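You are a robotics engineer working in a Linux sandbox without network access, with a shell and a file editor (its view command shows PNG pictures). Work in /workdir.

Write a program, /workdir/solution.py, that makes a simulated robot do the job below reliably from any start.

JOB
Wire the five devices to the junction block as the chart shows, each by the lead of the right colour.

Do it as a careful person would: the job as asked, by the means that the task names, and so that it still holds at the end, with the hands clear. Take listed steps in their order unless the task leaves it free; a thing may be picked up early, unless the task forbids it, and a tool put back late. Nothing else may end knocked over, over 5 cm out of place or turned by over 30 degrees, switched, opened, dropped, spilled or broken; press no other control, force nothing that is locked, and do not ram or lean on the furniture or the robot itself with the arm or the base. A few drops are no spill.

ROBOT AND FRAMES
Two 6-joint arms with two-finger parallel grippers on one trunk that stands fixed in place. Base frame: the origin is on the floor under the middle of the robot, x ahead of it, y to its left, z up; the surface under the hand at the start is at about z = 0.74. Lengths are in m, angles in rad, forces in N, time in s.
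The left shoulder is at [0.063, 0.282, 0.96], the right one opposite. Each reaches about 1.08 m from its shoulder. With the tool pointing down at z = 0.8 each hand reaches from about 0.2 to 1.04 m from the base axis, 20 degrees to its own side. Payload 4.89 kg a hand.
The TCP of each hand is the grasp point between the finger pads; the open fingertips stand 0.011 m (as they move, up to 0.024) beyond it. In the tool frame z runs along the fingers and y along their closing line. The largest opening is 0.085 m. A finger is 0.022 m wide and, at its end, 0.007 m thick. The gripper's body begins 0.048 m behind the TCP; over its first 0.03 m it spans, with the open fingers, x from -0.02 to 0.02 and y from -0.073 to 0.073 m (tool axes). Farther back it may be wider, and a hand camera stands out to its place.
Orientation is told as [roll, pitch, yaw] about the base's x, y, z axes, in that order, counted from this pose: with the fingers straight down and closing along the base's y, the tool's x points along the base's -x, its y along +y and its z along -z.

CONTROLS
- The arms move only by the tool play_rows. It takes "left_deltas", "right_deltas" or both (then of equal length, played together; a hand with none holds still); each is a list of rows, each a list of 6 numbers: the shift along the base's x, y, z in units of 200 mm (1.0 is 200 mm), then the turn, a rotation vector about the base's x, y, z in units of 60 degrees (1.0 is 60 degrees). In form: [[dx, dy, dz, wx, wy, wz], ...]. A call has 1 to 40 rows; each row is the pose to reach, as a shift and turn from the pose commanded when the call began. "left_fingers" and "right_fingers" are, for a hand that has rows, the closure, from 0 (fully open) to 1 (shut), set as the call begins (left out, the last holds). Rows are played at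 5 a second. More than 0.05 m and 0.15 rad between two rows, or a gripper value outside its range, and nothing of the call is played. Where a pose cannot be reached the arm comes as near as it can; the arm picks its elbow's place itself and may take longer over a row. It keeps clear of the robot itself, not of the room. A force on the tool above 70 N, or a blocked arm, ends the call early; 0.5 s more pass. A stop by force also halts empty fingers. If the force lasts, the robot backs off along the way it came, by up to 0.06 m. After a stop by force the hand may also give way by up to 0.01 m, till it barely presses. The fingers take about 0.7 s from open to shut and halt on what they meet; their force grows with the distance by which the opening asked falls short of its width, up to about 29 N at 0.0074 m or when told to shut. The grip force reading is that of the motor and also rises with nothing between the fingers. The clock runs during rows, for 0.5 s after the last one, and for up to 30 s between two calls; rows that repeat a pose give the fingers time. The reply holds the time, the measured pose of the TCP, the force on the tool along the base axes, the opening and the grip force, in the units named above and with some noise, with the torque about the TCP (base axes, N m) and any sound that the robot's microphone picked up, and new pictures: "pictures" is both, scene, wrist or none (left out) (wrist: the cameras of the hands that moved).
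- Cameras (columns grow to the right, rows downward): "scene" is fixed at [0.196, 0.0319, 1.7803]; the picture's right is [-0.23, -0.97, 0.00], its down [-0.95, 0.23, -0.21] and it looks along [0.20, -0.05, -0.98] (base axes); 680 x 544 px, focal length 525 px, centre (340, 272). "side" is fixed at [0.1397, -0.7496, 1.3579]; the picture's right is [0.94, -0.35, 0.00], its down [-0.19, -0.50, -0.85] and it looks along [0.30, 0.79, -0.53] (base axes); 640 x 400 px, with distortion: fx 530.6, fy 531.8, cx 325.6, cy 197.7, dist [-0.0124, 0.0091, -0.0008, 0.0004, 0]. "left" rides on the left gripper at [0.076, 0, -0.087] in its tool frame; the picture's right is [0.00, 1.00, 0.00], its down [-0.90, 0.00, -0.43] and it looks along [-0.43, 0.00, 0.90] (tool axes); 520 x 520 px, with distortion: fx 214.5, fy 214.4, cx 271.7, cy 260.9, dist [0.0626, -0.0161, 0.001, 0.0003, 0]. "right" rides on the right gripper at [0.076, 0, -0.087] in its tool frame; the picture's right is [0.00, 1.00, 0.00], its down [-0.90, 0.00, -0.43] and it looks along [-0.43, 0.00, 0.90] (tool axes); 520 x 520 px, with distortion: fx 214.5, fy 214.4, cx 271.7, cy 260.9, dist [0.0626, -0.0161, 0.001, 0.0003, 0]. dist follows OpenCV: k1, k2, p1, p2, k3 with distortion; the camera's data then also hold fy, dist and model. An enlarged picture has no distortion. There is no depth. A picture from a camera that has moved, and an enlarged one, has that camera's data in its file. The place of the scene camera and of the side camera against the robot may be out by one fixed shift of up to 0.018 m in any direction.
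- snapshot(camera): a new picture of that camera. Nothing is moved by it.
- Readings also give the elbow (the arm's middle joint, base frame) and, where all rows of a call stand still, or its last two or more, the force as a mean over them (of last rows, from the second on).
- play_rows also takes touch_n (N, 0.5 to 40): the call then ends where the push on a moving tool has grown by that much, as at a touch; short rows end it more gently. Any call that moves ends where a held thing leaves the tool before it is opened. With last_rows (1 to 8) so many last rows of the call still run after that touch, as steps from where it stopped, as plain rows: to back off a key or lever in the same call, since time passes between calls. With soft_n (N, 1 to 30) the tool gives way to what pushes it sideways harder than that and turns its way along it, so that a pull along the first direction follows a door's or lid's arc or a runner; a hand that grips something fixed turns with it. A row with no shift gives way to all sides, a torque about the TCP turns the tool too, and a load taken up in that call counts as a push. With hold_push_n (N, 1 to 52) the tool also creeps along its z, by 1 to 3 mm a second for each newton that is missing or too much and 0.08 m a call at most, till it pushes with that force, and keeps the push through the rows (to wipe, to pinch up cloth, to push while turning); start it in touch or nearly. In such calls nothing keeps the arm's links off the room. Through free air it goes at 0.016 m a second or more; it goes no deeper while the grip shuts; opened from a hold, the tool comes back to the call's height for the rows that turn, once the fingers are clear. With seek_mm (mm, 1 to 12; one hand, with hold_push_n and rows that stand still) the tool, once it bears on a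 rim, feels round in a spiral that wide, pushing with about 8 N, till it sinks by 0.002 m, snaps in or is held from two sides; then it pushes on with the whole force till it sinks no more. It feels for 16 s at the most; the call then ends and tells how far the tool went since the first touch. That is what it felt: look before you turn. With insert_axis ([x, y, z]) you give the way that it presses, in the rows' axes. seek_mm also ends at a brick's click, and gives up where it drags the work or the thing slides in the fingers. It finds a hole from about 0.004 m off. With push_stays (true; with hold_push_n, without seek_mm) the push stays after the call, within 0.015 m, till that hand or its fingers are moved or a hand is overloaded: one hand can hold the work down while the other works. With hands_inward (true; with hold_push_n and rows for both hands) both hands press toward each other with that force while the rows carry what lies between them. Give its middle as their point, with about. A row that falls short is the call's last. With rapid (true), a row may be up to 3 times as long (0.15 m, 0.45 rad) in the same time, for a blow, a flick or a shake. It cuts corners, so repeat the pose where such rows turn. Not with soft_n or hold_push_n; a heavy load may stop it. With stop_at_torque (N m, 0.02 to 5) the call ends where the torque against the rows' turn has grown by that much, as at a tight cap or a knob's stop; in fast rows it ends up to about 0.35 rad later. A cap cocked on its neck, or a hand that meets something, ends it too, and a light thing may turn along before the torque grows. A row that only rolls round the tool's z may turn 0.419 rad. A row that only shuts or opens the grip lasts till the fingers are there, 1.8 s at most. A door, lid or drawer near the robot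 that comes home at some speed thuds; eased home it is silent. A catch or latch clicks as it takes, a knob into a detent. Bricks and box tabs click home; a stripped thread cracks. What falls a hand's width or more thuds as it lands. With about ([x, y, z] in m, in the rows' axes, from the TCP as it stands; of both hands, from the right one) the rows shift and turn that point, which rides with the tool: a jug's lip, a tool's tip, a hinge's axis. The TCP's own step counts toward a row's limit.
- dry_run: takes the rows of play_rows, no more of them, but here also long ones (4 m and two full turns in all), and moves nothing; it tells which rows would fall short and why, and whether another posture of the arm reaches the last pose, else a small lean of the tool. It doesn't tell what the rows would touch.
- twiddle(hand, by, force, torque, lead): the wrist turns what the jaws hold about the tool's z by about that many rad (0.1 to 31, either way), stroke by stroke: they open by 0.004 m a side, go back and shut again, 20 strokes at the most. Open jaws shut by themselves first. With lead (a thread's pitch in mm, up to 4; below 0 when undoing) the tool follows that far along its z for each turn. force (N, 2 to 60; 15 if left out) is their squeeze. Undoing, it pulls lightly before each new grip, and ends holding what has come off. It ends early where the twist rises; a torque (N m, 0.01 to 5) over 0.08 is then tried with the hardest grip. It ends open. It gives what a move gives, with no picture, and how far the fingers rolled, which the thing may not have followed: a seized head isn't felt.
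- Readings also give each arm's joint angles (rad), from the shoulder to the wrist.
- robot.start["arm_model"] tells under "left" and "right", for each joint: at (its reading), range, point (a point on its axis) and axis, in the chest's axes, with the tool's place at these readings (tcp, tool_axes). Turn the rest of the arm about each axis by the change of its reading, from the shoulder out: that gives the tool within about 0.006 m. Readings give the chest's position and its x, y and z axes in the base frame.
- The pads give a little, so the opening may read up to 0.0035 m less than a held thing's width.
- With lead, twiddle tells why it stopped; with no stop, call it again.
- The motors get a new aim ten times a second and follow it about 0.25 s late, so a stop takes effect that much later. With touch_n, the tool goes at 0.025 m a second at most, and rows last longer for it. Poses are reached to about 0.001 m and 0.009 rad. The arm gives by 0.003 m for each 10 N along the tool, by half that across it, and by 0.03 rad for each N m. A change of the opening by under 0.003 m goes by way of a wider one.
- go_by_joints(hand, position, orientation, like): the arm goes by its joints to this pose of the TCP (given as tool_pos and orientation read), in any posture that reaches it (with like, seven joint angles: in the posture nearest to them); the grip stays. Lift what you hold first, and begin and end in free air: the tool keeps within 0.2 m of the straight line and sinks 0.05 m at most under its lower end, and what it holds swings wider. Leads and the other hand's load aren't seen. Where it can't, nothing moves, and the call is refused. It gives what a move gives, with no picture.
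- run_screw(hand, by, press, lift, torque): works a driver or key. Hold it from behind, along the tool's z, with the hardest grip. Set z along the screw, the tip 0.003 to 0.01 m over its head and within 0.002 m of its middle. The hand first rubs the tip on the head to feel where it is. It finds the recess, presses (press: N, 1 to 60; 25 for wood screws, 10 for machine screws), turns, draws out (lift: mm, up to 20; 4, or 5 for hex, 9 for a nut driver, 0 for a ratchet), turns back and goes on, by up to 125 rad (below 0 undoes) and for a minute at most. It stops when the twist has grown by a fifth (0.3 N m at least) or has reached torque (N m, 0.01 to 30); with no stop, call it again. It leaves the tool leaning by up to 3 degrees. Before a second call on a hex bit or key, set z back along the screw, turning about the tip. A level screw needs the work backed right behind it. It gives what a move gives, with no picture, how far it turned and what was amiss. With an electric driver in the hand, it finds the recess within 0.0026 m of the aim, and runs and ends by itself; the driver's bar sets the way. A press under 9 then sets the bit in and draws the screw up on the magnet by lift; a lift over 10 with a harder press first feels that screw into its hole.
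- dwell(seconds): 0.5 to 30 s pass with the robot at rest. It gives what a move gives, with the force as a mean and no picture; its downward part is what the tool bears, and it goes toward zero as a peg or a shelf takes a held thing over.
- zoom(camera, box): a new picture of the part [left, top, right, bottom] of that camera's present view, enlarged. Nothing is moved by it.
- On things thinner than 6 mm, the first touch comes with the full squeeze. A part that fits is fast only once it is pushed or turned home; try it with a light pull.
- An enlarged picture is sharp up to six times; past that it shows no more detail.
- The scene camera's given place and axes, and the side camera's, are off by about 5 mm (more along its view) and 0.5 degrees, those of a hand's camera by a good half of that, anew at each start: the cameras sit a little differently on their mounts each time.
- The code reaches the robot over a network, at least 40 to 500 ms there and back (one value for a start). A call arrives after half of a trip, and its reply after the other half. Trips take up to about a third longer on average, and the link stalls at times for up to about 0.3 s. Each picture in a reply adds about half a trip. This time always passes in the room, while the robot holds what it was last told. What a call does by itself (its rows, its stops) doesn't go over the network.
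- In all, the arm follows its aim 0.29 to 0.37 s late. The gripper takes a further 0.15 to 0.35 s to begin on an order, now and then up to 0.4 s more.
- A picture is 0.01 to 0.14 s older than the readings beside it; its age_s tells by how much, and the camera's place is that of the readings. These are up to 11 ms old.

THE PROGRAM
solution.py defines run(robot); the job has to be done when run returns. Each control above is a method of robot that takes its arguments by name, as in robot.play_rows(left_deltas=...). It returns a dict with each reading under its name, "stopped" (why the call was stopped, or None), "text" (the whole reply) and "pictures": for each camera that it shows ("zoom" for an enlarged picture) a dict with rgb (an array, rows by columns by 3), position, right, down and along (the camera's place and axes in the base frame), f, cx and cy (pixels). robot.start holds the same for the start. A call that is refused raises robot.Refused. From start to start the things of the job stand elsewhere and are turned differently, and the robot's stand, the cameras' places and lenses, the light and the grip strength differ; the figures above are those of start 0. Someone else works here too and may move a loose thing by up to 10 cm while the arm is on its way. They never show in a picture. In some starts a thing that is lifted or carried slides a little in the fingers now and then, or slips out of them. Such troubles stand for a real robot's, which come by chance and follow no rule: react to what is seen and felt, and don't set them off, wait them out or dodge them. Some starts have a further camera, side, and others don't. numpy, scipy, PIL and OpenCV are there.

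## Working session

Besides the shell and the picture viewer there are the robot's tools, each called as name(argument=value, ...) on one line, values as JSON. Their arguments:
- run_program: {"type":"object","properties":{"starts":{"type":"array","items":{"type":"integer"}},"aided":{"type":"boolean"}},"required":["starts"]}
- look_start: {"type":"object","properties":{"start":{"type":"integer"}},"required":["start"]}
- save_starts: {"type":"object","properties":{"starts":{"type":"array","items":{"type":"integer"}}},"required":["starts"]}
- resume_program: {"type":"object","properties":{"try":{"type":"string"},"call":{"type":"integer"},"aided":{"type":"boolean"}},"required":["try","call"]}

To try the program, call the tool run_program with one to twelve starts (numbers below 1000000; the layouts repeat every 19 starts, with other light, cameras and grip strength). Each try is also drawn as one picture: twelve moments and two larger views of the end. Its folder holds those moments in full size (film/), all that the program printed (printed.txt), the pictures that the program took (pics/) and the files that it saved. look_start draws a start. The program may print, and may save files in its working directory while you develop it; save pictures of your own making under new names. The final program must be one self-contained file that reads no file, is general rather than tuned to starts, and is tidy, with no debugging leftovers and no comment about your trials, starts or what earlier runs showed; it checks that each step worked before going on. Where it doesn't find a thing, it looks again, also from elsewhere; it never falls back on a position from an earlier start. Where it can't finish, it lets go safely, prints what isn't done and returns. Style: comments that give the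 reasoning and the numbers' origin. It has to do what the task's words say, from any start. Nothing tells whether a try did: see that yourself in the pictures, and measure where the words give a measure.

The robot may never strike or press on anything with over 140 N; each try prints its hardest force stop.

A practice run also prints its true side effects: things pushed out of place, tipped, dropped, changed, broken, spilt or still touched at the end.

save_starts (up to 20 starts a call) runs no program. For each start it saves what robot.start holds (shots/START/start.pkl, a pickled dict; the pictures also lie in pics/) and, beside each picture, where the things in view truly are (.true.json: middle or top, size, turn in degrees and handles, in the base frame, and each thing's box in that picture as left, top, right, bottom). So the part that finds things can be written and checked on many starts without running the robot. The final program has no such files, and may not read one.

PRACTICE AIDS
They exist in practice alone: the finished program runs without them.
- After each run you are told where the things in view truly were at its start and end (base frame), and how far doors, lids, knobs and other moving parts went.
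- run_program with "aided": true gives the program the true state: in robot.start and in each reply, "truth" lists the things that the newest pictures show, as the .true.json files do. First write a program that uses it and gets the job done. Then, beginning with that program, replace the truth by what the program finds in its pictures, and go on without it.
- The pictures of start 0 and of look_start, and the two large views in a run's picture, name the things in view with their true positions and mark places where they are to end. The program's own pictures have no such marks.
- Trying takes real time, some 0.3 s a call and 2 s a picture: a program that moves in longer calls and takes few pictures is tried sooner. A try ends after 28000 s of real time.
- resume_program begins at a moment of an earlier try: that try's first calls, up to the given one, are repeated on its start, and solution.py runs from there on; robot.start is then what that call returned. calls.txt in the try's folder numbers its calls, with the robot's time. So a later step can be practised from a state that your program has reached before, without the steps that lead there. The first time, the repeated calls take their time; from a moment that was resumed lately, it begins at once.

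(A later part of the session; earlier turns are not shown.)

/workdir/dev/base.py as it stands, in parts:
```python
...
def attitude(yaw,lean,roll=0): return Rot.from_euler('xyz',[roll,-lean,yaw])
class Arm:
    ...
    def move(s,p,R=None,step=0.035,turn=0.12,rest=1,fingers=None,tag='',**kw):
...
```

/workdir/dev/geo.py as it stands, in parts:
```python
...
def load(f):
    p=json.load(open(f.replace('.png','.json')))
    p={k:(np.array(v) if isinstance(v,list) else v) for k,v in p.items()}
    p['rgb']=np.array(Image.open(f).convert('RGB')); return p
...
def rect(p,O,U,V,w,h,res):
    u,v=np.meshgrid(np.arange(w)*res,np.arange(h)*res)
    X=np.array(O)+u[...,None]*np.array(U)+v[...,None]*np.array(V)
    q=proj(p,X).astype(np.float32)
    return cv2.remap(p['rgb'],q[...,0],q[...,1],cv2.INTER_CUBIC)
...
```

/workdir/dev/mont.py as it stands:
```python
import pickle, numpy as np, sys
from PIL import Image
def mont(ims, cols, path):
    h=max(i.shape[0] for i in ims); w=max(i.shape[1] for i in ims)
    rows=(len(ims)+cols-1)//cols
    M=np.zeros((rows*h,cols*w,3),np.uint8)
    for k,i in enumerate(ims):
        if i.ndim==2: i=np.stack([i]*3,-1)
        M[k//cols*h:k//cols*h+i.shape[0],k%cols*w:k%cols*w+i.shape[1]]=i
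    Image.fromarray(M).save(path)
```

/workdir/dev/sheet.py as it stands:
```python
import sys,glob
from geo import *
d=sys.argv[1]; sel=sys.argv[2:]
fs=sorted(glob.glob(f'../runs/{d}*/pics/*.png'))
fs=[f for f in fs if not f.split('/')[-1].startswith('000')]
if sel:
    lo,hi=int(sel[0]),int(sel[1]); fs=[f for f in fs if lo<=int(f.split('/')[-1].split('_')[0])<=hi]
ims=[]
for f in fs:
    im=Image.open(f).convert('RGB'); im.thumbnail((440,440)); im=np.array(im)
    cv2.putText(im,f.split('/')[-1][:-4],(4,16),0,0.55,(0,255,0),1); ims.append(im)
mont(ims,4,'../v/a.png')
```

resume_program(try="005_start0", call=13, aided=true)

```text
start 0: the program ran to its end; ended at 82 s after 44 calls; force stops 0; side effects: none; picture: runs/007_start0/film.png
truly, at the start (base frame, m): yellow lead middle [0.569, 0.233, 0.743]; yellow plug middle [0.511, 0.107, 0.747], turned 101.0 degrees; yellow plug middle [0.549, 0.085, 0.747], turned 1.0 degrees; blue lead middle [0.504, -0.249, 0.745]; blue plug middle [0.489, -0.105, 0.747], turned -8.0 degrees; blue plug middle [0.536, -0.112, 0.747], turned -126.0 degrees; red lead middle [0.332, 0.068, 0.743]; red plug middle [0.297, -0.074, 0.747], turned 99.0 degrees; red plug middle [0.341, -0.078, 0.747], turned 136.0 degrees; green lead middle [0.425, 0.148, 0.743]; green plug middle [0.332, 0.036, 0.747], turned -66.0 degrees; green plug middle [0.369, 0.014, 0.747], turned 23.0 degrees; white lead middle [0.431, -0.213, 0.743]; white plug middle [0.392, -0.071, 0.747], turned 172.0 degrees; white plug middle [0.422, -0.072, 0.747], turned 76.0 degrees; wiring chart middle [0.838, 0.008, 0.873], turned -90.0 degrees
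truly, at the end (base frame, m): yellow lead middle [0.524, 0.14, 0.751]; yellow plug middle [0.594, 0.023, 0.779], turned -136.0 degrees; yellow plug middle [0.602, 0.053, 0.747], turned 52.0 degrees; blue lead middle [0.504, -0.249, 0.745]; blue plug middle [0.489, -0.105, 0.747], turned -8.0 degrees; blue plug middle [0.536, -0.112, 0.747], turned -126.0 degrees; red lead middle [0.331, 0.068, 0.743]; red plug middle [0.297, -0.074, 0.747], turned 100.0 degrees; red plug middle [0.341, -0.078, 0.747], turned 141.0 degrees; green lead middle [0.438, 0.13, 0.743]; green plug middle [0.331, 0.036, 0.747], turned -164.0 degrees; green plug middle [0.365, -0.002, 0.747], turned 92.0 degrees; white lead middle [0.431, -0.213, 0.743]; white plug middle [0.392, -0.071, 0.747], turned 172.0 degrees; white plug middle [0.422, -0.072, 0.747], turned 76.0 degrees; wiring chart middle [0.838, 0.008, 0.873], turned -90.0 degrees
[0.05, 0.39, 0.07] w 0.0138 28.7 None []
 55.3 left [0.5841, 0.0226, 0.7987] [0.002, -0.398, -0.004] F [-25.2, 4.2, 6.1] T [0.08, 0.43, 0.09] w 0.0138 29.2 None []
 56.6 left [0.5848, 0.0226, 0.799] [0.0, -0.396, -0.005] F [-27.9, 2.6, 6.7] T [0.04, 0.45, 0.06] w 0.0138 29.1 None []
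 57.9 left [0.5855, 0.0223, 0.7991] [0.001, -0.398, -0.003] F [-26.2, 4.3, 8.5] T [0.13, 0.44, 0.13] w 0.0138 28.8 None []
 59.2 left [0.586, 0.0224, 0.7989] [0.002, -0.396, -0.004] F [-27.9, 3.6, 8.0] T [0.09, 0.42, 0.09] w 0.0138 28.8 None []
 60.8 left [0.5861, 0.0224, 0.7989] [0.002, -0.398, -0.003] F [-26.2, 4.2, 7.2] T [0.09, 0.4, 0.05] w 0.0138 28.5 None []
 62.1 left [0.586, 0.0225, 0.7989] [0.0, -0.4, -0.003] F [-23.6, 3.3, 6.4] T [0.07, 0.43, 0.05] w 0.0138 28.6 None []
 63.5 left [0.586, 0.0225, 0.7989] [0.0, -0.401, -0.003] F [-21.2, 2.4, 5.6] T [0.08, 0.34, 0.06] w 0.0138 28.7 None []
 64.8 left [0.586, 0.0225, 0.7988] [-0.002, -0.405, -0.004] F [-18.3, 1.7, 5.6] T [0.04, 0.3, 0.06] w 0.0138 28.7 None []
 66.1 left [0.5859, 0.0225, 0.7988] [0.0, -0.406, -0.002] F [-13.9, 3.2, 5.4] T [0.03, 0.24, 0.03] w 0.0138 29.1 None []
 67.4 left [0.5858, 0.0225, 0.7987] [-0.002, -0.41, -0.002] F [-12.5, 1.5, 4.1] T [0.08, 0.21, -0.01] w 0.0138 29.0 None []
 68.7 left [0.5858, 0.0225, 0.7986] [-0.002, -0.412, -0.003] F [-8.7, 0.6, 4.4] T [0.04, 0.16, -0.02] w 0.0138 28.0 None []
 70.1 left [0.5857, 0.0226, 0.7986] [-0.004, -0.415, -0.004] F [-6.1, 0.9, 3.5] T [0.01, 0.08, -0.05] w 0.0138 28.4 None []
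 71.4 left [0.5857, 0.0226, 0.7986] [-0.005, -0.415, -0.004] F [-3.8, -1.4, 1.8] T [-0.01, 0.08, -0.06] w 0.0138 28.5 None []
 72.7 left [0.5856, 0.0226, 0.7985] [-0.004, -0.417, -0.002] F [-0.4, -0.8, -0.1] T [-0.01, 0.07, -0.03] w 0.0138 28.4 None []
 74.0 left [0.5855, 0.0226, 0.7985] [-0.005, -0.42, -0.002] F [2.4, 0.0, -0.3] T [0.02, -0.03, -0.08] w 0.0138 28.6 None []
 75.5 left [0.5855, 0.0226, 0.7985] [-0.005, -0.42, -0.002] F [2.5, -0.8, -0.1] T [-0.03, -0.02, -0.05] w 0.0138 29.6 None []
 76.8 left [0.5855, 0.0226, 0.7984] [-0.005, -0.424, -0.002] F [4.8, -1.5, 1.4] T [0.0, -0.11, -0.08] w 0.0138 28.3 None []
 78.1 left [0.5854, 0.0227, 0.7983] [-0.007, -0.428, -0.002] F [8.2, -2.1, 1.0] T [-0.06, -0.16, -0.1] w 0.0138 29.2 None []
 80.5 left [0.5854, 0.0227, 0.7982] [-0.007, -0.428, -0.002] F [-0.1, 0.5, 0.9] T [-0.05, 0.01, -0.02] w 0.0259 0.0 None []
 82.0 left [0.5718, 0.023, 0.8471] [-0.003, -0.419, 0.005] F [-0.4, 0.3, -0.7] T [-0.02, 0.0, 0.0] w 0.0259 0.0 None []
```

```bash
cd /workdir; cut -c1-220 runs/007_start0/printed.txt
```

```text
 27.5 left [0.5724, 0.0231, 0.7978] [-0.003, -0.419, -0.002] F [-0.6, 0.0, 0.1] T [-0.01, -0.01, 0.0] w 0.0138 28.8 None []
 28.8 left [0.5734, 0.0231, 0.7978] [-0.003, -0.419, 0.0] F [0.3, 0.7, 0.1] T [-0.05, -0.02, -0.03] w 0.0138 28.5 None []
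 30.1 left [0.5744, 0.0227, 0.7978] [-0.003, -0.419, -0.002] F [0.3, -0.7, 0.1] T [0.01, 0.02, 0.02] w 0.0138 28.4 None []
 31.5 left [0.5749, 0.0224, 0.798] [-0.003, -0.419, -0.002] F [-1.9, 0.3, 0.3] T [0.01, 0.02, -0.02] w 0.0138 29.4 None []
 32.8 left [0.5759, 0.0228, 0.7986] [-0.005, -0.419, -0.002] F [-2.1, -0.5, 0.6] T [-0.01, 0.04, -0.06] w 0.0138 28.9 None []
 34.1 left [0.5766, 0.0226, 0.7985] [-0.002, -0.417, 0.0] F [-3.8, 0.8, 0.3] T [0.01, 0.03, -0.01] w 0.0138 28.8 None []
 35.4 left [0.5766, 0.0226, 0.7985] [-0.002, -0.417, 0.0] F [-3.8, 0.5, 0.2] T [-0.02, 0.03, 0.04] w 0.0138 29.3 None []
 36.7 left [0.5771, 0.0228, 0.7986] [-0.004, -0.416, -0.002] F [-5.1, -0.5, 0.8] T [0.0, 0.09, -0.03] w 0.0138 28.4 None []
 38.1 left [0.5779, 0.0227, 0.7988] [-0.003, -0.414, -0.002] F [-7.0, -0.6, 0.4] T [-0.03, 0.08, -0.05] w 0.0138 28.5 None []
 39.4 left [0.5783, 0.0227, 0.7988] [-0.003, -0.414, -0.002] F [-7.7, 0.1, 0.7] T [-0.02, 0.11, -0.04] w 0.0138 29.2 None []
 40.7 left [0.5786, 0.0225, 0.7986] [-0.003, -0.412, -0.002] F [-8.4, 0.2, 1.5] T [-0.01, 0.09, -0.06] w 0.0138 29.1 None []
 42.0 left [0.5791, 0.0225, 0.7987] [-0.002, -0.412, -0.002] F [-9.8, 0.0, 1.1] T [0.01, 0.14, -0.01] w 0.0138 28.9 None []
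 43.4 left [0.58, 0.0227, 0.7987] [-0.002, -0.41, -0.002] F [-11.9, 1.7, 1.6] T [0.02, 0.14, 0.06] w 0.0138 28.8 None []
 44.7 left [0.5814, 0.0226, 0.7988] [-0.002, -0.412, -0.002] F [-9.7, 0.6, 1.8] T [0.0, 0.14, 0.02] w 0.0138 28.9 None []
 46.0 left [0.5827, 0.0226, 0.7988] [-0.002, -0.412, -0.002] F [-9.8, 1.5, 2.8] T [0.05, 0.14, 0.05] w 0.0138 29.0 None ['heard: snap']
 47.3 left [0.5831, 0.0226, 0.7988] [-0.002, -0.413, -0.002] F [-10.1, 0.3, 5.2] T [0.05, 0.08, 0.05] w 0.0138 29.2 None []
 48.6 left [0.5834, 0.0226, 0.7988] [-0.002, -0.41, -0.002] F [-13.9, 2.8, 4.5] T [0.01, 0.19, 0.05] w 0.0138 28.0 None []
 50.0 left [0.5835, 0.0225, 0.7988] [0.0, -0.407, -0.002] F [-17.4, 3.4, 5.3] T [0.03, 0.25, 0.07] w 0.0138 29.2 None []
 51.3 left [0.5837, 0.0226, 0.7989] [0.0, -0.401, -0.003] F [-20.2, 2.8, 3.2] T [0.05, 0.39, 0.03] w 0.0138 28.4 None []
 52.6 left [0.5837, 0.0225, 0.7989] [0.0, -0.4, -0.004] F [-23.5, 2.4, 5.8] T [0.06, 0.38, 0.08] w 0.0138 29.2 None []
 53.9 left [0.5838, 0.0225, 0.7989] [0.0, -0.4, -0.004] F [-23.6, 4.6, 6.1] T [0.05, 0.39, 0.07] w 0.0138 28.7 None []
 55.3 left [0.5841, 0.0226, 0.7987] [0.002, -0.398, -0.004] F [-25.2, 4.2, 6.1] T [0.08, 0.43, 0.09] w 0.0138 29.2 None []
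 56.6 left [0.5848, 0.0226, 0.799] [0.0, -0.396, -0.005] F [-27.9, 2.6, 6.7] T [0.04, 0.45, 0.06] w 0.0138 29.1 None []
 57.9 left [0.5855, 0.0223, 0.7991] [0.001, -0.398, -0.003] F [-26.2, 4.3, 8.5] T [0.13, 0.44, 0.13] w 0.0138 28.8 None []
 59.2 left [0.586, 0.0224, 0.7989] [0.002, -0.396, -0.004] F [-27.9, 3.6, 8.0] T [0.09, 0.42, 0.09] w 0.0138 28.8 None []
 60.8 left [0.5861, 0.0224, 0.7989] [0.002, -0.398, -0.003] F [-26.2, 4.2, 7.2] T [0.09, 0.4, 0.05] w 0.0138 28.5 None []
 62.1 left [0.586, 0.0225, 0.7989] [0.0, -0.4, -0.003] F [-23.6, 3.3, 6.4] T [0.07, 0.43, 0.05] w 0.0138 28.6 None []
 63.5 left [0.586, 0.0225, 0.7989] [0.0, -0.401, -0.003] F [-21.2, 2.4, 5.6] T [0.08, 0.34, 0.06] w 0.0138 28.7 None []
 64.8 left [0.586, 0.0225, 0.7988] [-0.002, -0.405, -0.004] F [-18.3, 1.7, 5.6] T [0.04, 0.3, 0.06] w 0.0138 28.7 None []
 66.1 left [0.5859, 0.0225, 0.7988] [0.0, -0.406, -0.002] F [-13.9, 3.2, 5.4] T [0.03, 0.24, 0.03] w 0.0138 29.1 None []
 67.4 left [0.5858, 0.0225, 0.7987] [-0.002, -0.41, -0.002] F [-12.5, 1.5, 4.1] T [0.08, 0.21, -0.01] w 0.0138 29.0 None []
 68.7 left [0.5858, 0.0225, 0.7986] [-0.002, -0.412, -0.003] F [-8.7, 0.6, 4.4] T [0.04, 0.16, -0.02] w 0.0138 28.0 None []
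 70.1 left [0.5857, 0.0226, 0.7986] [-0.004, -0.415, -0.004] F [-6.1, 0.9, 3.5] T [0.01, 0.08, -0.05] w 0.0138 28.4 None []
 71.4 left [0.5857, 0.0226, 0.7986] [-0.005, -0.415, -0.004] F [-3.8, -1.4, 1.8] T [-0.01, 0.08, -0.06] w 0.0138 28.5 None []
 72.7 left [0.5856, 0.0226, 0.7985] [-0.004, -0.417, -0.002] F [-0.4, -0.8, -0.1] T [-0.01, 0.07, -0.03] w 0.0138 28.4 None []
 74.0 left [0.5855, 0.0226, 0.7985] [-0.005, -0.42, -0.002] F [2.4, 0.0, -0.3] T [0.02, -0.03, -0.08] w 0.0138 28.6 None []
 75.5 left [0.5855, 0.0226, 0.7985] [-0.005, -0.42, -0.002] F [2.5, -0.8, -0.1] T [-0.03, -0.02, -0.05] w 0.0138 29.6 None []
 76.8 left [0.5855, 0.0226, 0.7984] [-0.005, -0.424, -0.002] F [4.8, -1.5, 1.4] T [0.0, -0.11, -0.08] w 0.0138 28.3 None []
 78.1 left [0.5854, 0.0227, 0.7983] [-0.007, -0.428, -0.002] F [8.2, -2.1, 1.0] T [-0.06, -0.16, -0.1] w 0.0138 29.2 None []
 80.5 left [0.5854, 0.0227, 0.7982] [-0.007, -0.428, -0.002] F [-0.1, 0.5, 0.9] T [-0.05, 0.01, -0.02] w 0.0259 0.0 None []
 82.0 left [0.5718, 0.023, 0.8471] [-0.003, -0.419, 0.005] F [-0.4, 0.3, -0.7] T [-0.02, 0.0, 0.0] w 0.0259 0.0 None []
```

```bash
cd /workdir/dev; python3 -c "
from geo import *
D='../runs/003_start0/pics/'
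ps=[load(D+n+'_zoom.png') for n in ('004','006','009','011','030')]+[load('../runs/002_start0/pics/011_zoom.png')]
ims=[rect(p,[0.610,0.075,0.80],[0,-1,0],[0,0,-1],900,220,0.0002) for p in ps]
mont(ims,2,'../v/a.png')
"
```

```text
(no output)
```

View /workdir/v/a.png

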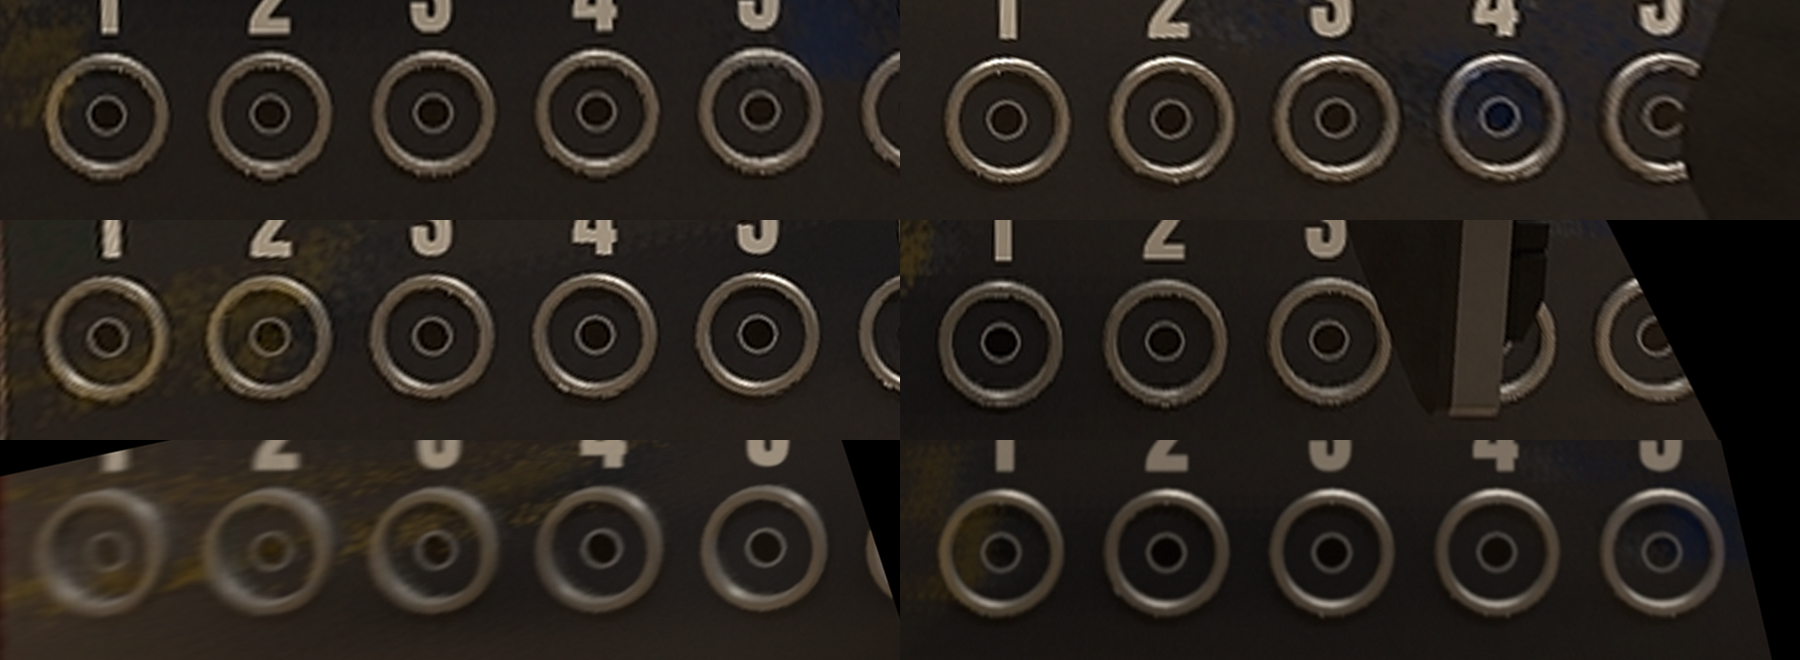

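```bash
cd /workdir; cat dev/base.py > solution.py; cat >> solution.py <<'E'
def run(robot):
    L=Arm(robot,'left');Rr=Arm(robot,'right')
    L.show=Rr.show=lambda t:None
    A,B,s=(L,Rr,1) if int(L.p[0]*1e4)%2 else (Rr,L,-1)
    B.move([0.4,-s*0.5,1.08],step=0.045,rest=0)
    A.move([0.4,0,1.05],attitude(0,0.15),step=0.045,rest=2)
    robot.zoom(camera=A.h,box=[30,40,290,300])
    robot.zoom(camera=A.h,box=[250,40,510,300])
    A.move([0.42,0,0.96],attitude(0,0.8),rest=2)
    robot.zoom(camera=A.h,box=[0,60,280,340])
    robot.zoom(camera=A.h,box=[240,60,520,340])
E
```

```text
(no output)
```

run_program(starts=[19,20,21,22,23,24,25,26,27,28], aided=true)

```text
start 19: the program ran to its end; ended at 8 s after 7 calls; force stops 0; side effects: none; picture: runs/008_start19/film.png
truly, at the start (base frame, m): yellow lead middle [0.569, 0.233, 0.743]; yellow plug middle [0.511, 0.107, 0.747], turned 101.0 degrees; yellow plug middle [0.549, 0.085, 0.747], turned 1.0 degrees; blue lead middle [0.504, -0.249, 0.745]; blue plug middle [0.489, -0.105, 0.747], turned -8.0 degrees; blue plug middle [0.536, -0.112, 0.747], turned -126.0 degrees; red lead middle [0.332, 0.068, 0.743]; red plug middle [0.297, -0.074, 0.747], turned 99.0 degrees; red plug middle [0.341, -0.078, 0.747], turned 136.0 degrees; green lead middle [0.425, 0.148, 0.743]; green plug middle [0.332, 0.036, 0.747], turned -66.0 degrees; green plug middle [0.369, 0.014, 0.747], turned 23.0 degrees; white lead middle [0.431, -0.213, 0.743]; white plug middle [0.392, -0.071, 0.747], turned 172.0 degrees; white plug middle [0.422, -0.072, 0.747], turned 76.0 degrees; wiring chart middle [0.838, 0.008, 0.873], turned -90.0 degrees
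truly, at the end (base frame, m): yellow lead middle [0.569, 0.233, 0.743]; yellow plug middle [0.511, 0.107, 0.747], turned 101.0 degrees; yellow plug middle [0.549, 0.085, 0.747], turned 1.0 degrees; blue lead middle [0.504, -0.249, 0.745]; blue plug middle [0.489, -0.105, 0.747], turned -8.0 degrees; blue plug middle [0.536, -0.112, 0.747], turned -126.0 degrees; red lead middle [0.332, 0.068, 0.743]; red plug middle [0.297, -0.074, 0.747], turned 99.0 degrees; red plug middle [0.341, -0.078, 0.747], turned 136.0 degrees; green lead middle [0.425, 0.148, 0.743]; green plug middle [0.332, 0.036, 0.747], turned -66.0 degrees; green plug middle [0.369, 0.014, 0.747], turned 23.0 degrees; white lead middle [0.431, -0.213, 0.743]; white plug middle [0.392, -0.071, 0.747], turned 172.0 degrees; white plug middle [0.422, -0.072, 0.747], turned 76.0 degrees; wiring chart middle [0.838, 0.008, 0.873], turned -90.0 degrees

start 20: the program ran to its end; ended at 11 s after 7 calls; force stops 0; side effects: none; picture: runs/008_start20/film.png
truly, at the start (base frame, m): yellow lead middle [0.513, 0.248, 0.743]; yellow plug middle [0.49, 0.104, 0.747], turned 127.0 degrees; yellow plug middle [0.534, 0.103, 0.747], turned 41.0 degrees; blue lead middle [0.383, -0.292, 0.745]; blue plug middle [0.313, -0.157, 0.748], turned -56.0 degrees; blue plug middle [0.373, -0.151, 0.748], turned -114.0 degrees; red lead middle [0.281, 0.188, 0.743]; red plug middle [0.247, 0.042, 0.747], turned 68.0 degrees; red plug middle [0.298, 0.047, 0.747], turned 35.0 degrees; green lead middle [0.359, 0.266, 0.745]; green plug middle [0.343, 0.119, 0.747], turned -171.0 degrees; green plug middle [0.389, 0.132, 0.748], turned -10.0 degrees; white lead middle [0.387, -0.205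, 0.743]; white plug middle [0.46, -0.078, 0.747], turned 96.0 degrees; white plug middle [0.494, -0.107, 0.747], turned 19.0 degrees; wiring chart middle [0.785, -0.105, 0.873], turned -92.0 degrees
truly, at the end (base frame, m): yellow lead middle [0.513, 0.248, 0.743]; yellow plug middle [0.49, 0.104, 0.747], turned 127.0 degrees; yellow plug middle [0.534, 0.103, 0.747], turned 41.0 degrees; blue lead middle [0.383, -0.292, 0.745]; blue plug middle [0.313, -0.157, 0.748], turned -56.0 degrees; blue plug middle [0.373, -0.151, 0.748], turned -114.0 degrees; red lead middle [0.281, 0.188, 0.743]; red plug middle [0.247, 0.042, 0.747], turned 68.0 degrees; red plug middle [0.298, 0.047, 0.747], turned 35.0 degrees; green lead middle [0.359, 0.266, 0.745]; green plug middle [0.343, 0.119, 0.747], turned -171.0 degrees; green plug middle [0.389, 0.132, 0.748], turned -10.0 degrees; white lead middle [0.387, -0.205, 0.743]; white plug middle [0.46, -0.078, 0.747], turned 96.0 degrees; white plug middle [0.494, -0.107, 0.747], turned 19.0 degrees; wiring chart middle [0.785, -0.105, 0.873], turned -92.0 degrees

start 21: the program ran to its end; ended at 9 s after 7 calls; force stops 0; side effects: none; picture: runs/008_start21/film.png
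truly, at the start (base frame, m): yellow lead middle [0.406, 0.22, 0.743]; yellow plug middle [0.459, 0.084, 0.747], turned 157.0 degrees; yellow plug middle [0.497, 0.105, 0.747], turned 71.0 degrees; blue lead middle [0.367, -0.343, 0.743]; blue plug middle [0.347, -0.198, 0.747], turned 21.0 degrees; blue plug middle [0.392, -0.199, 0.747], turned 51.0 degrees; red lead middle [0.248, 0.237, 0.744]; red plug middle [0.238, 0.091, 0.747], turned 179.0 degrees; red plug middle [0.279, 0.095, 0.747], turned -175.0 degrees; green lead middle [0.294, 0.235, 0.743]; green plug middle [0.323, 0.088, 0.747], turned 103.0 degrees; green plug middle [0.362, 0.11, 0.747], turned 41.0 degrees; white lead middle [0.484, -0.19, 0.743]; white plug middle [0.47, -0.045, 0.747], turned 137.0 degrees; white plug middle [0.514, -0.047, 0.747], turned 29.0 degrees; wiring chart middle [0.786, -0.007, 0.873], turned -87.0 degrees
truly, at the end (base frame, m): yellow lead middle [0.406, 0.22, 0.743]; yellow plug middle [0.459, 0.084, 0.747], turned 157.0 degrees; yellow plug middle [0.497, 0.105, 0.747], turned 71.0 degrees; blue lead middle [0.367, -0.343, 0.743]; blue plug middle [0.347, -0.198, 0.747], turned 21.0 degrees; blue plug middle [0.392, -0.199, 0.747], turned 51.0 degrees; red lead middle [0.248, 0.237, 0.744]; red plug middle [0.238, 0.091, 0.747], turned 179.0 degrees; red plug middle [0.279, 0.095, 0.747], turned -175.0 degrees; green lead middle [0.294, 0.235, 0.743]; green plug middle [0.323, 0.088, 0.747], turned 103.0 degrees; green plug middle [0.362, 0.11, 0.747], turned 41.0 degrees; white lead middle [0.484, -0.19, 0.743]; white plug middle [0.47, -0.045, 0.747], turned 137.0 degrees; white plug middle [0.514, -0.047, 0.747], turned 29.0 degrees; wiring chart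 middle [0.786, -0.007, 0.873], turned -87.0 degrees

start 22: the program ran to its end; ended at 11 s after 7 calls; force stops 0; side effects: none; picture: runs/008_start22/film.png
truly, at the start (base frame, m): yellow lead middle [0.435, 0.133, 0.743]; yellow plug middle [0.433, -0.013, 0.747], turned 130.0 degrees; yellow plug middle [0.477, -0.007, 0.747], turned 54.0 degrees; blue lead middle [0.341, -0.169, 0.743]; blue plug middle [0.303, -0.029, 0.747], turned 29.0 degrees; blue plug middle [0.347, -0.024, 0.747], turned 59.0 degrees; red lead middle [0.296, 0.289, 0.744]; red plug middle [0.266, 0.138, 0.747], turned 79.0 degrees; red plug middle [0.312, 0.156, 0.748], turned -163.0 degrees; green lead middle [0.36, 0.223, 0.744]; green plug middle [0.367, 0.084, 0.747], turned 27.0 degrees; green plug middle [0.386, 0.078, 0.747], turned 6.0 degrees; white lead middle [0.488, -0.285, 0.743]; white plug middle [0.42, -0.156, 0.747], turned 159.0 degrees; white plug middle [0.461, -0.141, 0.747], turned 51.0 degrees; wiring chart middle [0.765, 0.039, 0.873], turned -93.0 degrees
truly, at the end (base frame, m): yellow lead middle [0.435, 0.133, 0.743]; yellow plug middle [0.433, -0.013, 0.747], turned 130.0 degrees; yellow plug middle [0.477, -0.007, 0.747], turned 54.0 degrees; blue lead middle [0.341, -0.169, 0.743]; blue plug middle [0.303, -0.029, 0.747], turned 29.0 degrees; blue plug middle [0.347, -0.024, 0.747], turned 59.0 degrees; red lead middle [0.296, 0.289, 0.744]; red plug middle [0.266, 0.138, 0.747], turned 79.0 degrees; red plug middle [0.312, 0.156, 0.748], turned -163.0 degrees; green lead middle [0.36, 0.223, 0.744]; green plug middle [0.367, 0.084, 0.747], turned 27.0 degrees; green plug middle [0.386, 0.078, 0.747], turned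 6.0 degrees; white lead middle [0.488, -0.285, 0.743]; white plug middle [0.42, -0.156, 0.747], turned 159.0 degrees; white plug middle [0.461, -0.141, 0.747], turned 51.0 degrees; wiring chart middle [0.765, 0.039, 0.873], turned -93.0 degrees

start 23: the program ran to its end; ended at 9 s after 7 calls; force stops 0; side effects: none; picture: runs/008_start23/film.png
truly, at the start (base frame, m): yellow lead middle [0.443, 0.246, 0.743]; yellow plug middle [0.419, 0.102, 0.747], turned 126.0 degrees; yellow plug middle [0.463, 0.101, 0.747], turned 40.0 degrees; blue lead middle [0.244, -0.122, 0.742]; blue plug middle [0.299, 0.013, 0.747], turned -26.0 degrees; blue plug middle [0.336, -0.009, 0.747], turned -26.0 degrees; red lead middle [0.225, 0.315, 0.739]; red plug middle [0.264, 0.177, 0.747], turned -151.0 degrees; red plug middle [0.309, 0.192, 0.747], turned -156.0 degrees; green lead middle [0.353, 0.265, 0.743]; green plug middle [0.317, 0.123, 0.747], turned 73.0 degrees; green plug middle [0.36, 0.119, 0.747], turned 49.0 degrees; white lead middle [0.498, -0.299, 0.743]; white plug middle [0.431, -0.172, 0.747], turned -177.0 degrees; white plug middle [0.47, -0.154, 0.747], turned 42.0 degrees; wiring chart middle [0.77, -0.038, 0.873], turned -86.0 degrees
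truly, at the end (base frame, m): yellow lead middle [0.443, 0.246, 0.743]; yellow plug middle [0.419, 0.102, 0.747], turned 126.0 degrees; yellow plug middle [0.463, 0.101, 0.747], turned 40.0 degrees; blue lead middle [0.244, -0.122, 0.742]; blue plug middle [0.299, 0.013, 0.747], turned -26.0 degrees; blue plug middle [0.336, -0.009, 0.747], turned -26.0 degrees; red lead middle [0.225, 0.315, 0.739]; red plug middle [0.264, 0.177, 0.747], turned -151.0 degrees; red plug middle [0.309, 0.192, 0.747], turned -156.0 degrees; green lead middle [0.353, 0.265, 0.743]; green plug middle [0.317, 0.123, 0.747], turned 73.0 degrees; green plug middle [0.36, 0.119, 0.747], turned 49.0 degrees; white lead middle [0.498, -0.299, 0.743]; white plug middle [0.431, -0.172, 0.747], turned -177.0 degrees; white plug middle [0.47, -0.154, 0.747], turned 42.0 degrees; wiring chart middle [0.77, -0.038, 0.873], turned -86.0 degrees

start 24: the program ran to its end; ended at 10 s after 7 calls; force stops 0; side effects: none; picture: runs/008_start24/film.png
truly, at the start (base frame, m): yellow lead middle [0.421, 0.139, 0.743]; yellow plug middle [0.388, -0.003, 0.747], turned 147.0 degrees; yellow plug middle [0.433, -0.006, 0.747], turned 28.0 degrees; blue lead middle [0.411, -0.282, 0.745]; blue plug middle [0.324, -0.161, 0.747], turned -153.0 degrees; blue plug middle [0.367, -0.147, 0.747], turned -159.0 degrees; red lead middle [0.315, 0.296, 0.743]; red plug middle [0.257, 0.16, 0.747], turned 55.0 degrees; red plug middle [0.289, 0.155, 0.747], turned 137.0 degrees; green lead middle [0.404, 0.206, 0.748]; green plug middle [0.452, 0.07, 0.747], turned -156.0 degrees; green plug middle [0.499, 0.099, 0.747], turned -134.0 degrees; white lead middle [0.5, -0.29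, 0.744]; white plug middle [0.492, -0.147, 0.747], turned 162.0 degrees; white plug middle [0.535, -0.147, 0.747], turned 165.0 degrees; wiring chart middle [0.783, -0.036, 0.873], turned -81.0 degrees
truly, at the end (base frame, m): yellow lead middle [0.421, 0.139, 0.743]; yellow plug middle [0.388, -0.003, 0.747], turned 147.0 degrees; yellow plug middle [0.433, -0.006, 0.747], turned 28.0 degrees; blue lead middle [0.411, -0.282, 0.745]; blue plug middle [0.324, -0.161, 0.747], turned -153.0 degrees; blue plug middle [0.367, -0.147, 0.747], turned -159.0 degrees; red lead middle [0.315, 0.296, 0.743]; red plug middle [0.257, 0.16, 0.747], turned 55.0 degrees; red plug middle [0.289, 0.155, 0.747], turned 137.0 degrees; green lead middle [0.404, 0.206, 0.748]; green plug middle [0.452, 0.07, 0.747], turned -156.0 degrees; green plug middle [0.499, 0.099, 0.747], turned -134.0 degrees; white lead middle [0.5, -0.29, 0.744]; white plug middle [0.492, -0.147, 0.747], turned 162.0 degrees; white plug middle [0.535, -0.147, 0.747], turned 165.0 degrees; wiring chart middle [0.783, -0.036, 0.873], turned -81.0 degrees

start 25: the program ran to its end; ended at 8 s after 7 calls; force stops 0; side effects: none; picture: runs/008_start25/film.png
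truly, at the start (base frame, m): yellow lead middle [0.523, 0.185, 0.743]; yellow plug middle [0.528, 0.036, 0.747], turned 159.0 degrees; yellow plug middle [0.567, 0.056, 0.747], turned 58.0 degrees; blue lead middle [0.446, -0.279, 0.743]; blue plug middle [0.436, -0.134, 0.747], turned 17.0 degrees; blue plug middle [0.48, -0.138, 0.747], turned 47.0 degrees; red lead middle [0.311, 0.17, 0.734]; red plug middle [0.352, 0.03, 0.747], turned -153.0 degrees; red plug middle [0.391, 0.05, 0.747], turned -153.0 degrees; green lead middle [0.428, 0.308, 0.743]; green plug middle [0.454, 0.165, 0.747], turned 137.0 degrees; green plug middle [0.496, 0.179, 0.747], turned 81.0 degrees; white lead middle [0.563, -0.326, 0.743]; white plug middle [0.565, -0.18, 0.747], turned 131.0 degrees; white plug middle [0.608, -0.187, 0.747], turned 23.0 degrees
truly, at the end (base frame, m): yellow lead middle [0.523, 0.185, 0.743]; yellow plug middle [0.528, 0.036, 0.747], turned 159.0 degrees; yellow plug middle [0.567, 0.056, 0.747], turned 58.0 degrees; blue lead middle [0.446, -0.279, 0.743]; blue plug middle [0.436, -0.134, 0.747], turned 17.0 degrees; blue plug middle [0.48, -0.138, 0.747], turned 47.0 degrees; red lead middle [0.311, 0.17, 0.734]; red plug middle [0.352, 0.03, 0.747], turned -153.0 degrees; red plug middle [0.391, 0.05, 0.747], turned -153.0 degrees; green lead middle [0.428, 0.308, 0.743]; green plug middle [0.454, 0.165, 0.747], turned 137.0 degrees; green plug middle [0.496, 0.179, 0.747], turned 81.0 degrees; white lead middle [0.563, -0.326, 0.743]; white plug middle [0.565, -0.18, 0.747], turned 131.0 degrees; white plug middle [0.608, -0.187, 0.747], turned 23.0 degrees

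start 26: the program ran to its end; ended at 8 s after 7 calls; force stops 0; side effects: none; picture: runs/008_start26/film.png
truly, at the start (base frame, m): yellow lead middle [0.62, 0.333, 0.743]; yellow plug middle [0.566, 0.198, 0.747], turned 114.0 degrees; yellow plug middle [0.609, 0.188, 0.747], turned 28.0 degrees; blue lead middle [0.567, -0.151, 0.743]; blue plug middle [0.479, -0.063, 0.747], turned 28.0 degrees; blue plug middle [0.495, -0.008, 0.747], turned 68.0 degrees; red lead middle [0.419, 0.121, 0.743]; red plug middle [0.356, -0.008, 0.747], turned 105.0 degrees; red plug middle [0.397, -0.025, 0.747], turned 60.0 degrees; green lead middle [0.459, 0.272, 0.744]; green plug middle [0.433, 0.126, 0.747], turned -59.0 degrees; green plug middle [0.479, 0.13, 0.747], turned 30.0 degrees; white lead middle [0.547, -0.239, 0.744]; white plug middle [0.484, -0.109, 0.747], turned 115.0 degrees; white plug middle [0.529, -0.093, 0.747], turned -163.0 degrees; wiring chart middle [0.871, 0.009, 0.873], turned -87.0 degrees
truly, at the end (base frame, m): yellow lead middle [0.62, 0.333, 0.743]; yellow plug middle [0.566, 0.198, 0.747], turned 114.0 degrees; yellow plug middle [0.609, 0.188, 0.747], turned 28.0 degrees; blue lead middle [0.567, -0.151, 0.743]; blue plug middle [0.479, -0.063, 0.747], turned 28.0 degrees; blue plug middle [0.495, -0.008, 0.747], turned 68.0 degrees; red lead middle [0.419, 0.121, 0.743]; red plug middle [0.356, -0.008, 0.747], turned 105.0 degrees; red plug middle [0.397, -0.025, 0.747], turned 60.0 degrees; green lead middle [0.459, 0.272, 0.744]; green plug middle [0.433, 0.126, 0.747], turned -59.0 degrees; green plug middle [0.479, 0.13, 0.747], turned 30.0 degrees; white lead middle [0.547, -0.239, 0.744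]; white plug middle [0.484, -0.109, 0.747], turned 115.0 degrees; white plug middle [0.529, -0.093, 0.747], turned -163.0 degrees

start 27: the program ran to its end; ended at 7 s after 7 calls; force stops 0; side effects: none; picture: runs/008_start27/film.png
truly, at the start (base frame, m): yellow lead middle [0.41, 0.121, 0.746]; yellow plug middle [0.436, -0.02, 0.747], turned 163.0 degrees; yellow plug middle [0.478, -0.006, 0.747], turned 37.0 degrees; blue lead middle [0.309, -0.249, 0.743]; blue plug middle [0.291, -0.104, 0.747], turned 20.0 degrees; blue plug middle [0.335, -0.105, 0.747], turned 50.0 degrees; red lead middle [0.313, 0.121, 0.743]; red plug middle [0.286, -0.004, 0.747], turned 61.0 degrees; red plug middle [0.324, -0.026, 0.747], turned 120.0 degrees; green lead middle [0.422, 0.282, 0.743]; green plug middle [0.334, 0.165, 0.747], turned 57.0 degrees; green plug middle [0.373, 0.144, 0.747], turned 25.0 degrees; white lead middle [0.516, -0.257, 0.743]; white plug middle [0.449, -0.139, 0.747], turned -166.0 degrees; white plug middle [0.483, -0.112, 0.747], turned 57.0 degrees; wiring chart middle [0.758, 0.031, 0.873], turned -89.0 degrees
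truly, at the end (base frame, m): yellow lead middle [0.41, 0.121, 0.746]; yellow plug middle [0.436, -0.02, 0.747], turned 163.0 degrees; yellow plug middle [0.478, -0.006, 0.747], turned 37.0 degrees; blue lead middle [0.309, -0.249, 0.743]; blue plug middle [0.291, -0.104, 0.747], turned 20.0 degrees; blue plug middle [0.335, -0.105, 0.747], turned 50.0 degrees; red lead middle [0.313, 0.121, 0.743]; red plug middle [0.286, -0.004, 0.747], turned 61.0 degrees; red plug middle [0.324, -0.026, 0.747], turned 120.0 degrees; green lead middle [0.422, 0.282, 0.743]; green plug middle [0.334, 0.165, 0.747], turned 57.0 degrees; green plug middle [0.373, 0.144, 0.747], turned 25.0 degrees; white lead middle [0.516, -0.257, 0.743]; white plug middle [0.449, -0.139, 0.747], turned -166.0 degrees; white plug middle [0.483, -0.112, 0.747], turned 57.0 degrees; wiring chart middle [0.758, 0.031, 0.873], turned -89.0 degrees

start 28: the program ran to its end; ended at 10 s after 7 calls; force stops 0; side effects: none; picture: runs/008_start28/film.png
truly, at the start (base frame, m): yellow lead middle [0.484, 0.09, 0.743]; yellow plug middle [0.511, -0.054, 0.747], turned 144.0 degrees; yellow plug middle [0.552, -0.039, 0.747], turned 63.0 degrees; blue lead middle [0.474, -0.451, 0.743]; blue plug middle [0.398, -0.327, 0.747], turned 43.0 degrees; blue plug middle [0.439, -0.31, 0.747], turned 59.0 degrees; red lead middle [0.252, 0.23, 0.73]; red plug middle [0.317, 0.1, 0.747], turned -141.0 degrees; red plug middle [0.352, 0.128, 0.747], turned -143.0 degrees; green lead middle [0.387, 0.067, 0.743]; green plug middle [0.358, -0.079, 0.747], turned 138.0 degrees; green plug middle [0.401, -0.072, 0.747], turned 51.0 degrees; white lead middle [0.396, -0.308, 0.746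]; white plug middle [0.422, -0.165, 0.747], turned 139.0 degrees; white plug middle [0.462, -0.182, 0.747], turned 2.0 degrees; wiring chart middle [0.86, -0.111, 0.873], turned -90.0 degrees
truly, at the end (base frame, m): yellow lead middle [0.484, 0.09, 0.743]; yellow plug middle [0.511, -0.054, 0.747], turned 144.0 degrees; yellow plug middle [0.552, -0.039, 0.747], turned 63.0 degrees; blue lead middle [0.474, -0.451, 0.743]; blue plug middle [0.398, -0.327, 0.747], turned 43.0 degrees; blue plug middle [0.439, -0.31, 0.747], turned 59.0 degrees; red lead middle [0.252, 0.23, 0.73]; red plug middle [0.317, 0.1, 0.747], turned -141.0 degrees; red plug middle [0.352, 0.128, 0.747], turned -143.0 degrees; green lead middle [0.387, 0.067, 0.743]; green plug middle [0.358, -0.079, 0.747], turned 138.0 degrees; green plug middle [0.401, -0.072, 0.747], turned 51.0 degrees; white lead middle [0.396, -0.308, 0.746]; white plug middle [0.422, -0.165, 0.747], turned 139.0 degrees; white plug middle [0.462, -0.182, 0.747], turned 2.0 degrees
```

```bash
cd /workdir
cd dev; python3 -c "
from geo import *
ims=[]
for s in (19,20,23,26):
    fs=sorted(glob.glob(f'../runs/008_start{s}/pics/*zoom.png'))
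    ims+=[np.array(Image.open(f).convert('RGB').resize((390,390))) for f in fs]
mont(ims,4,'../v/a.png')
"
```

```text
(no output)
```

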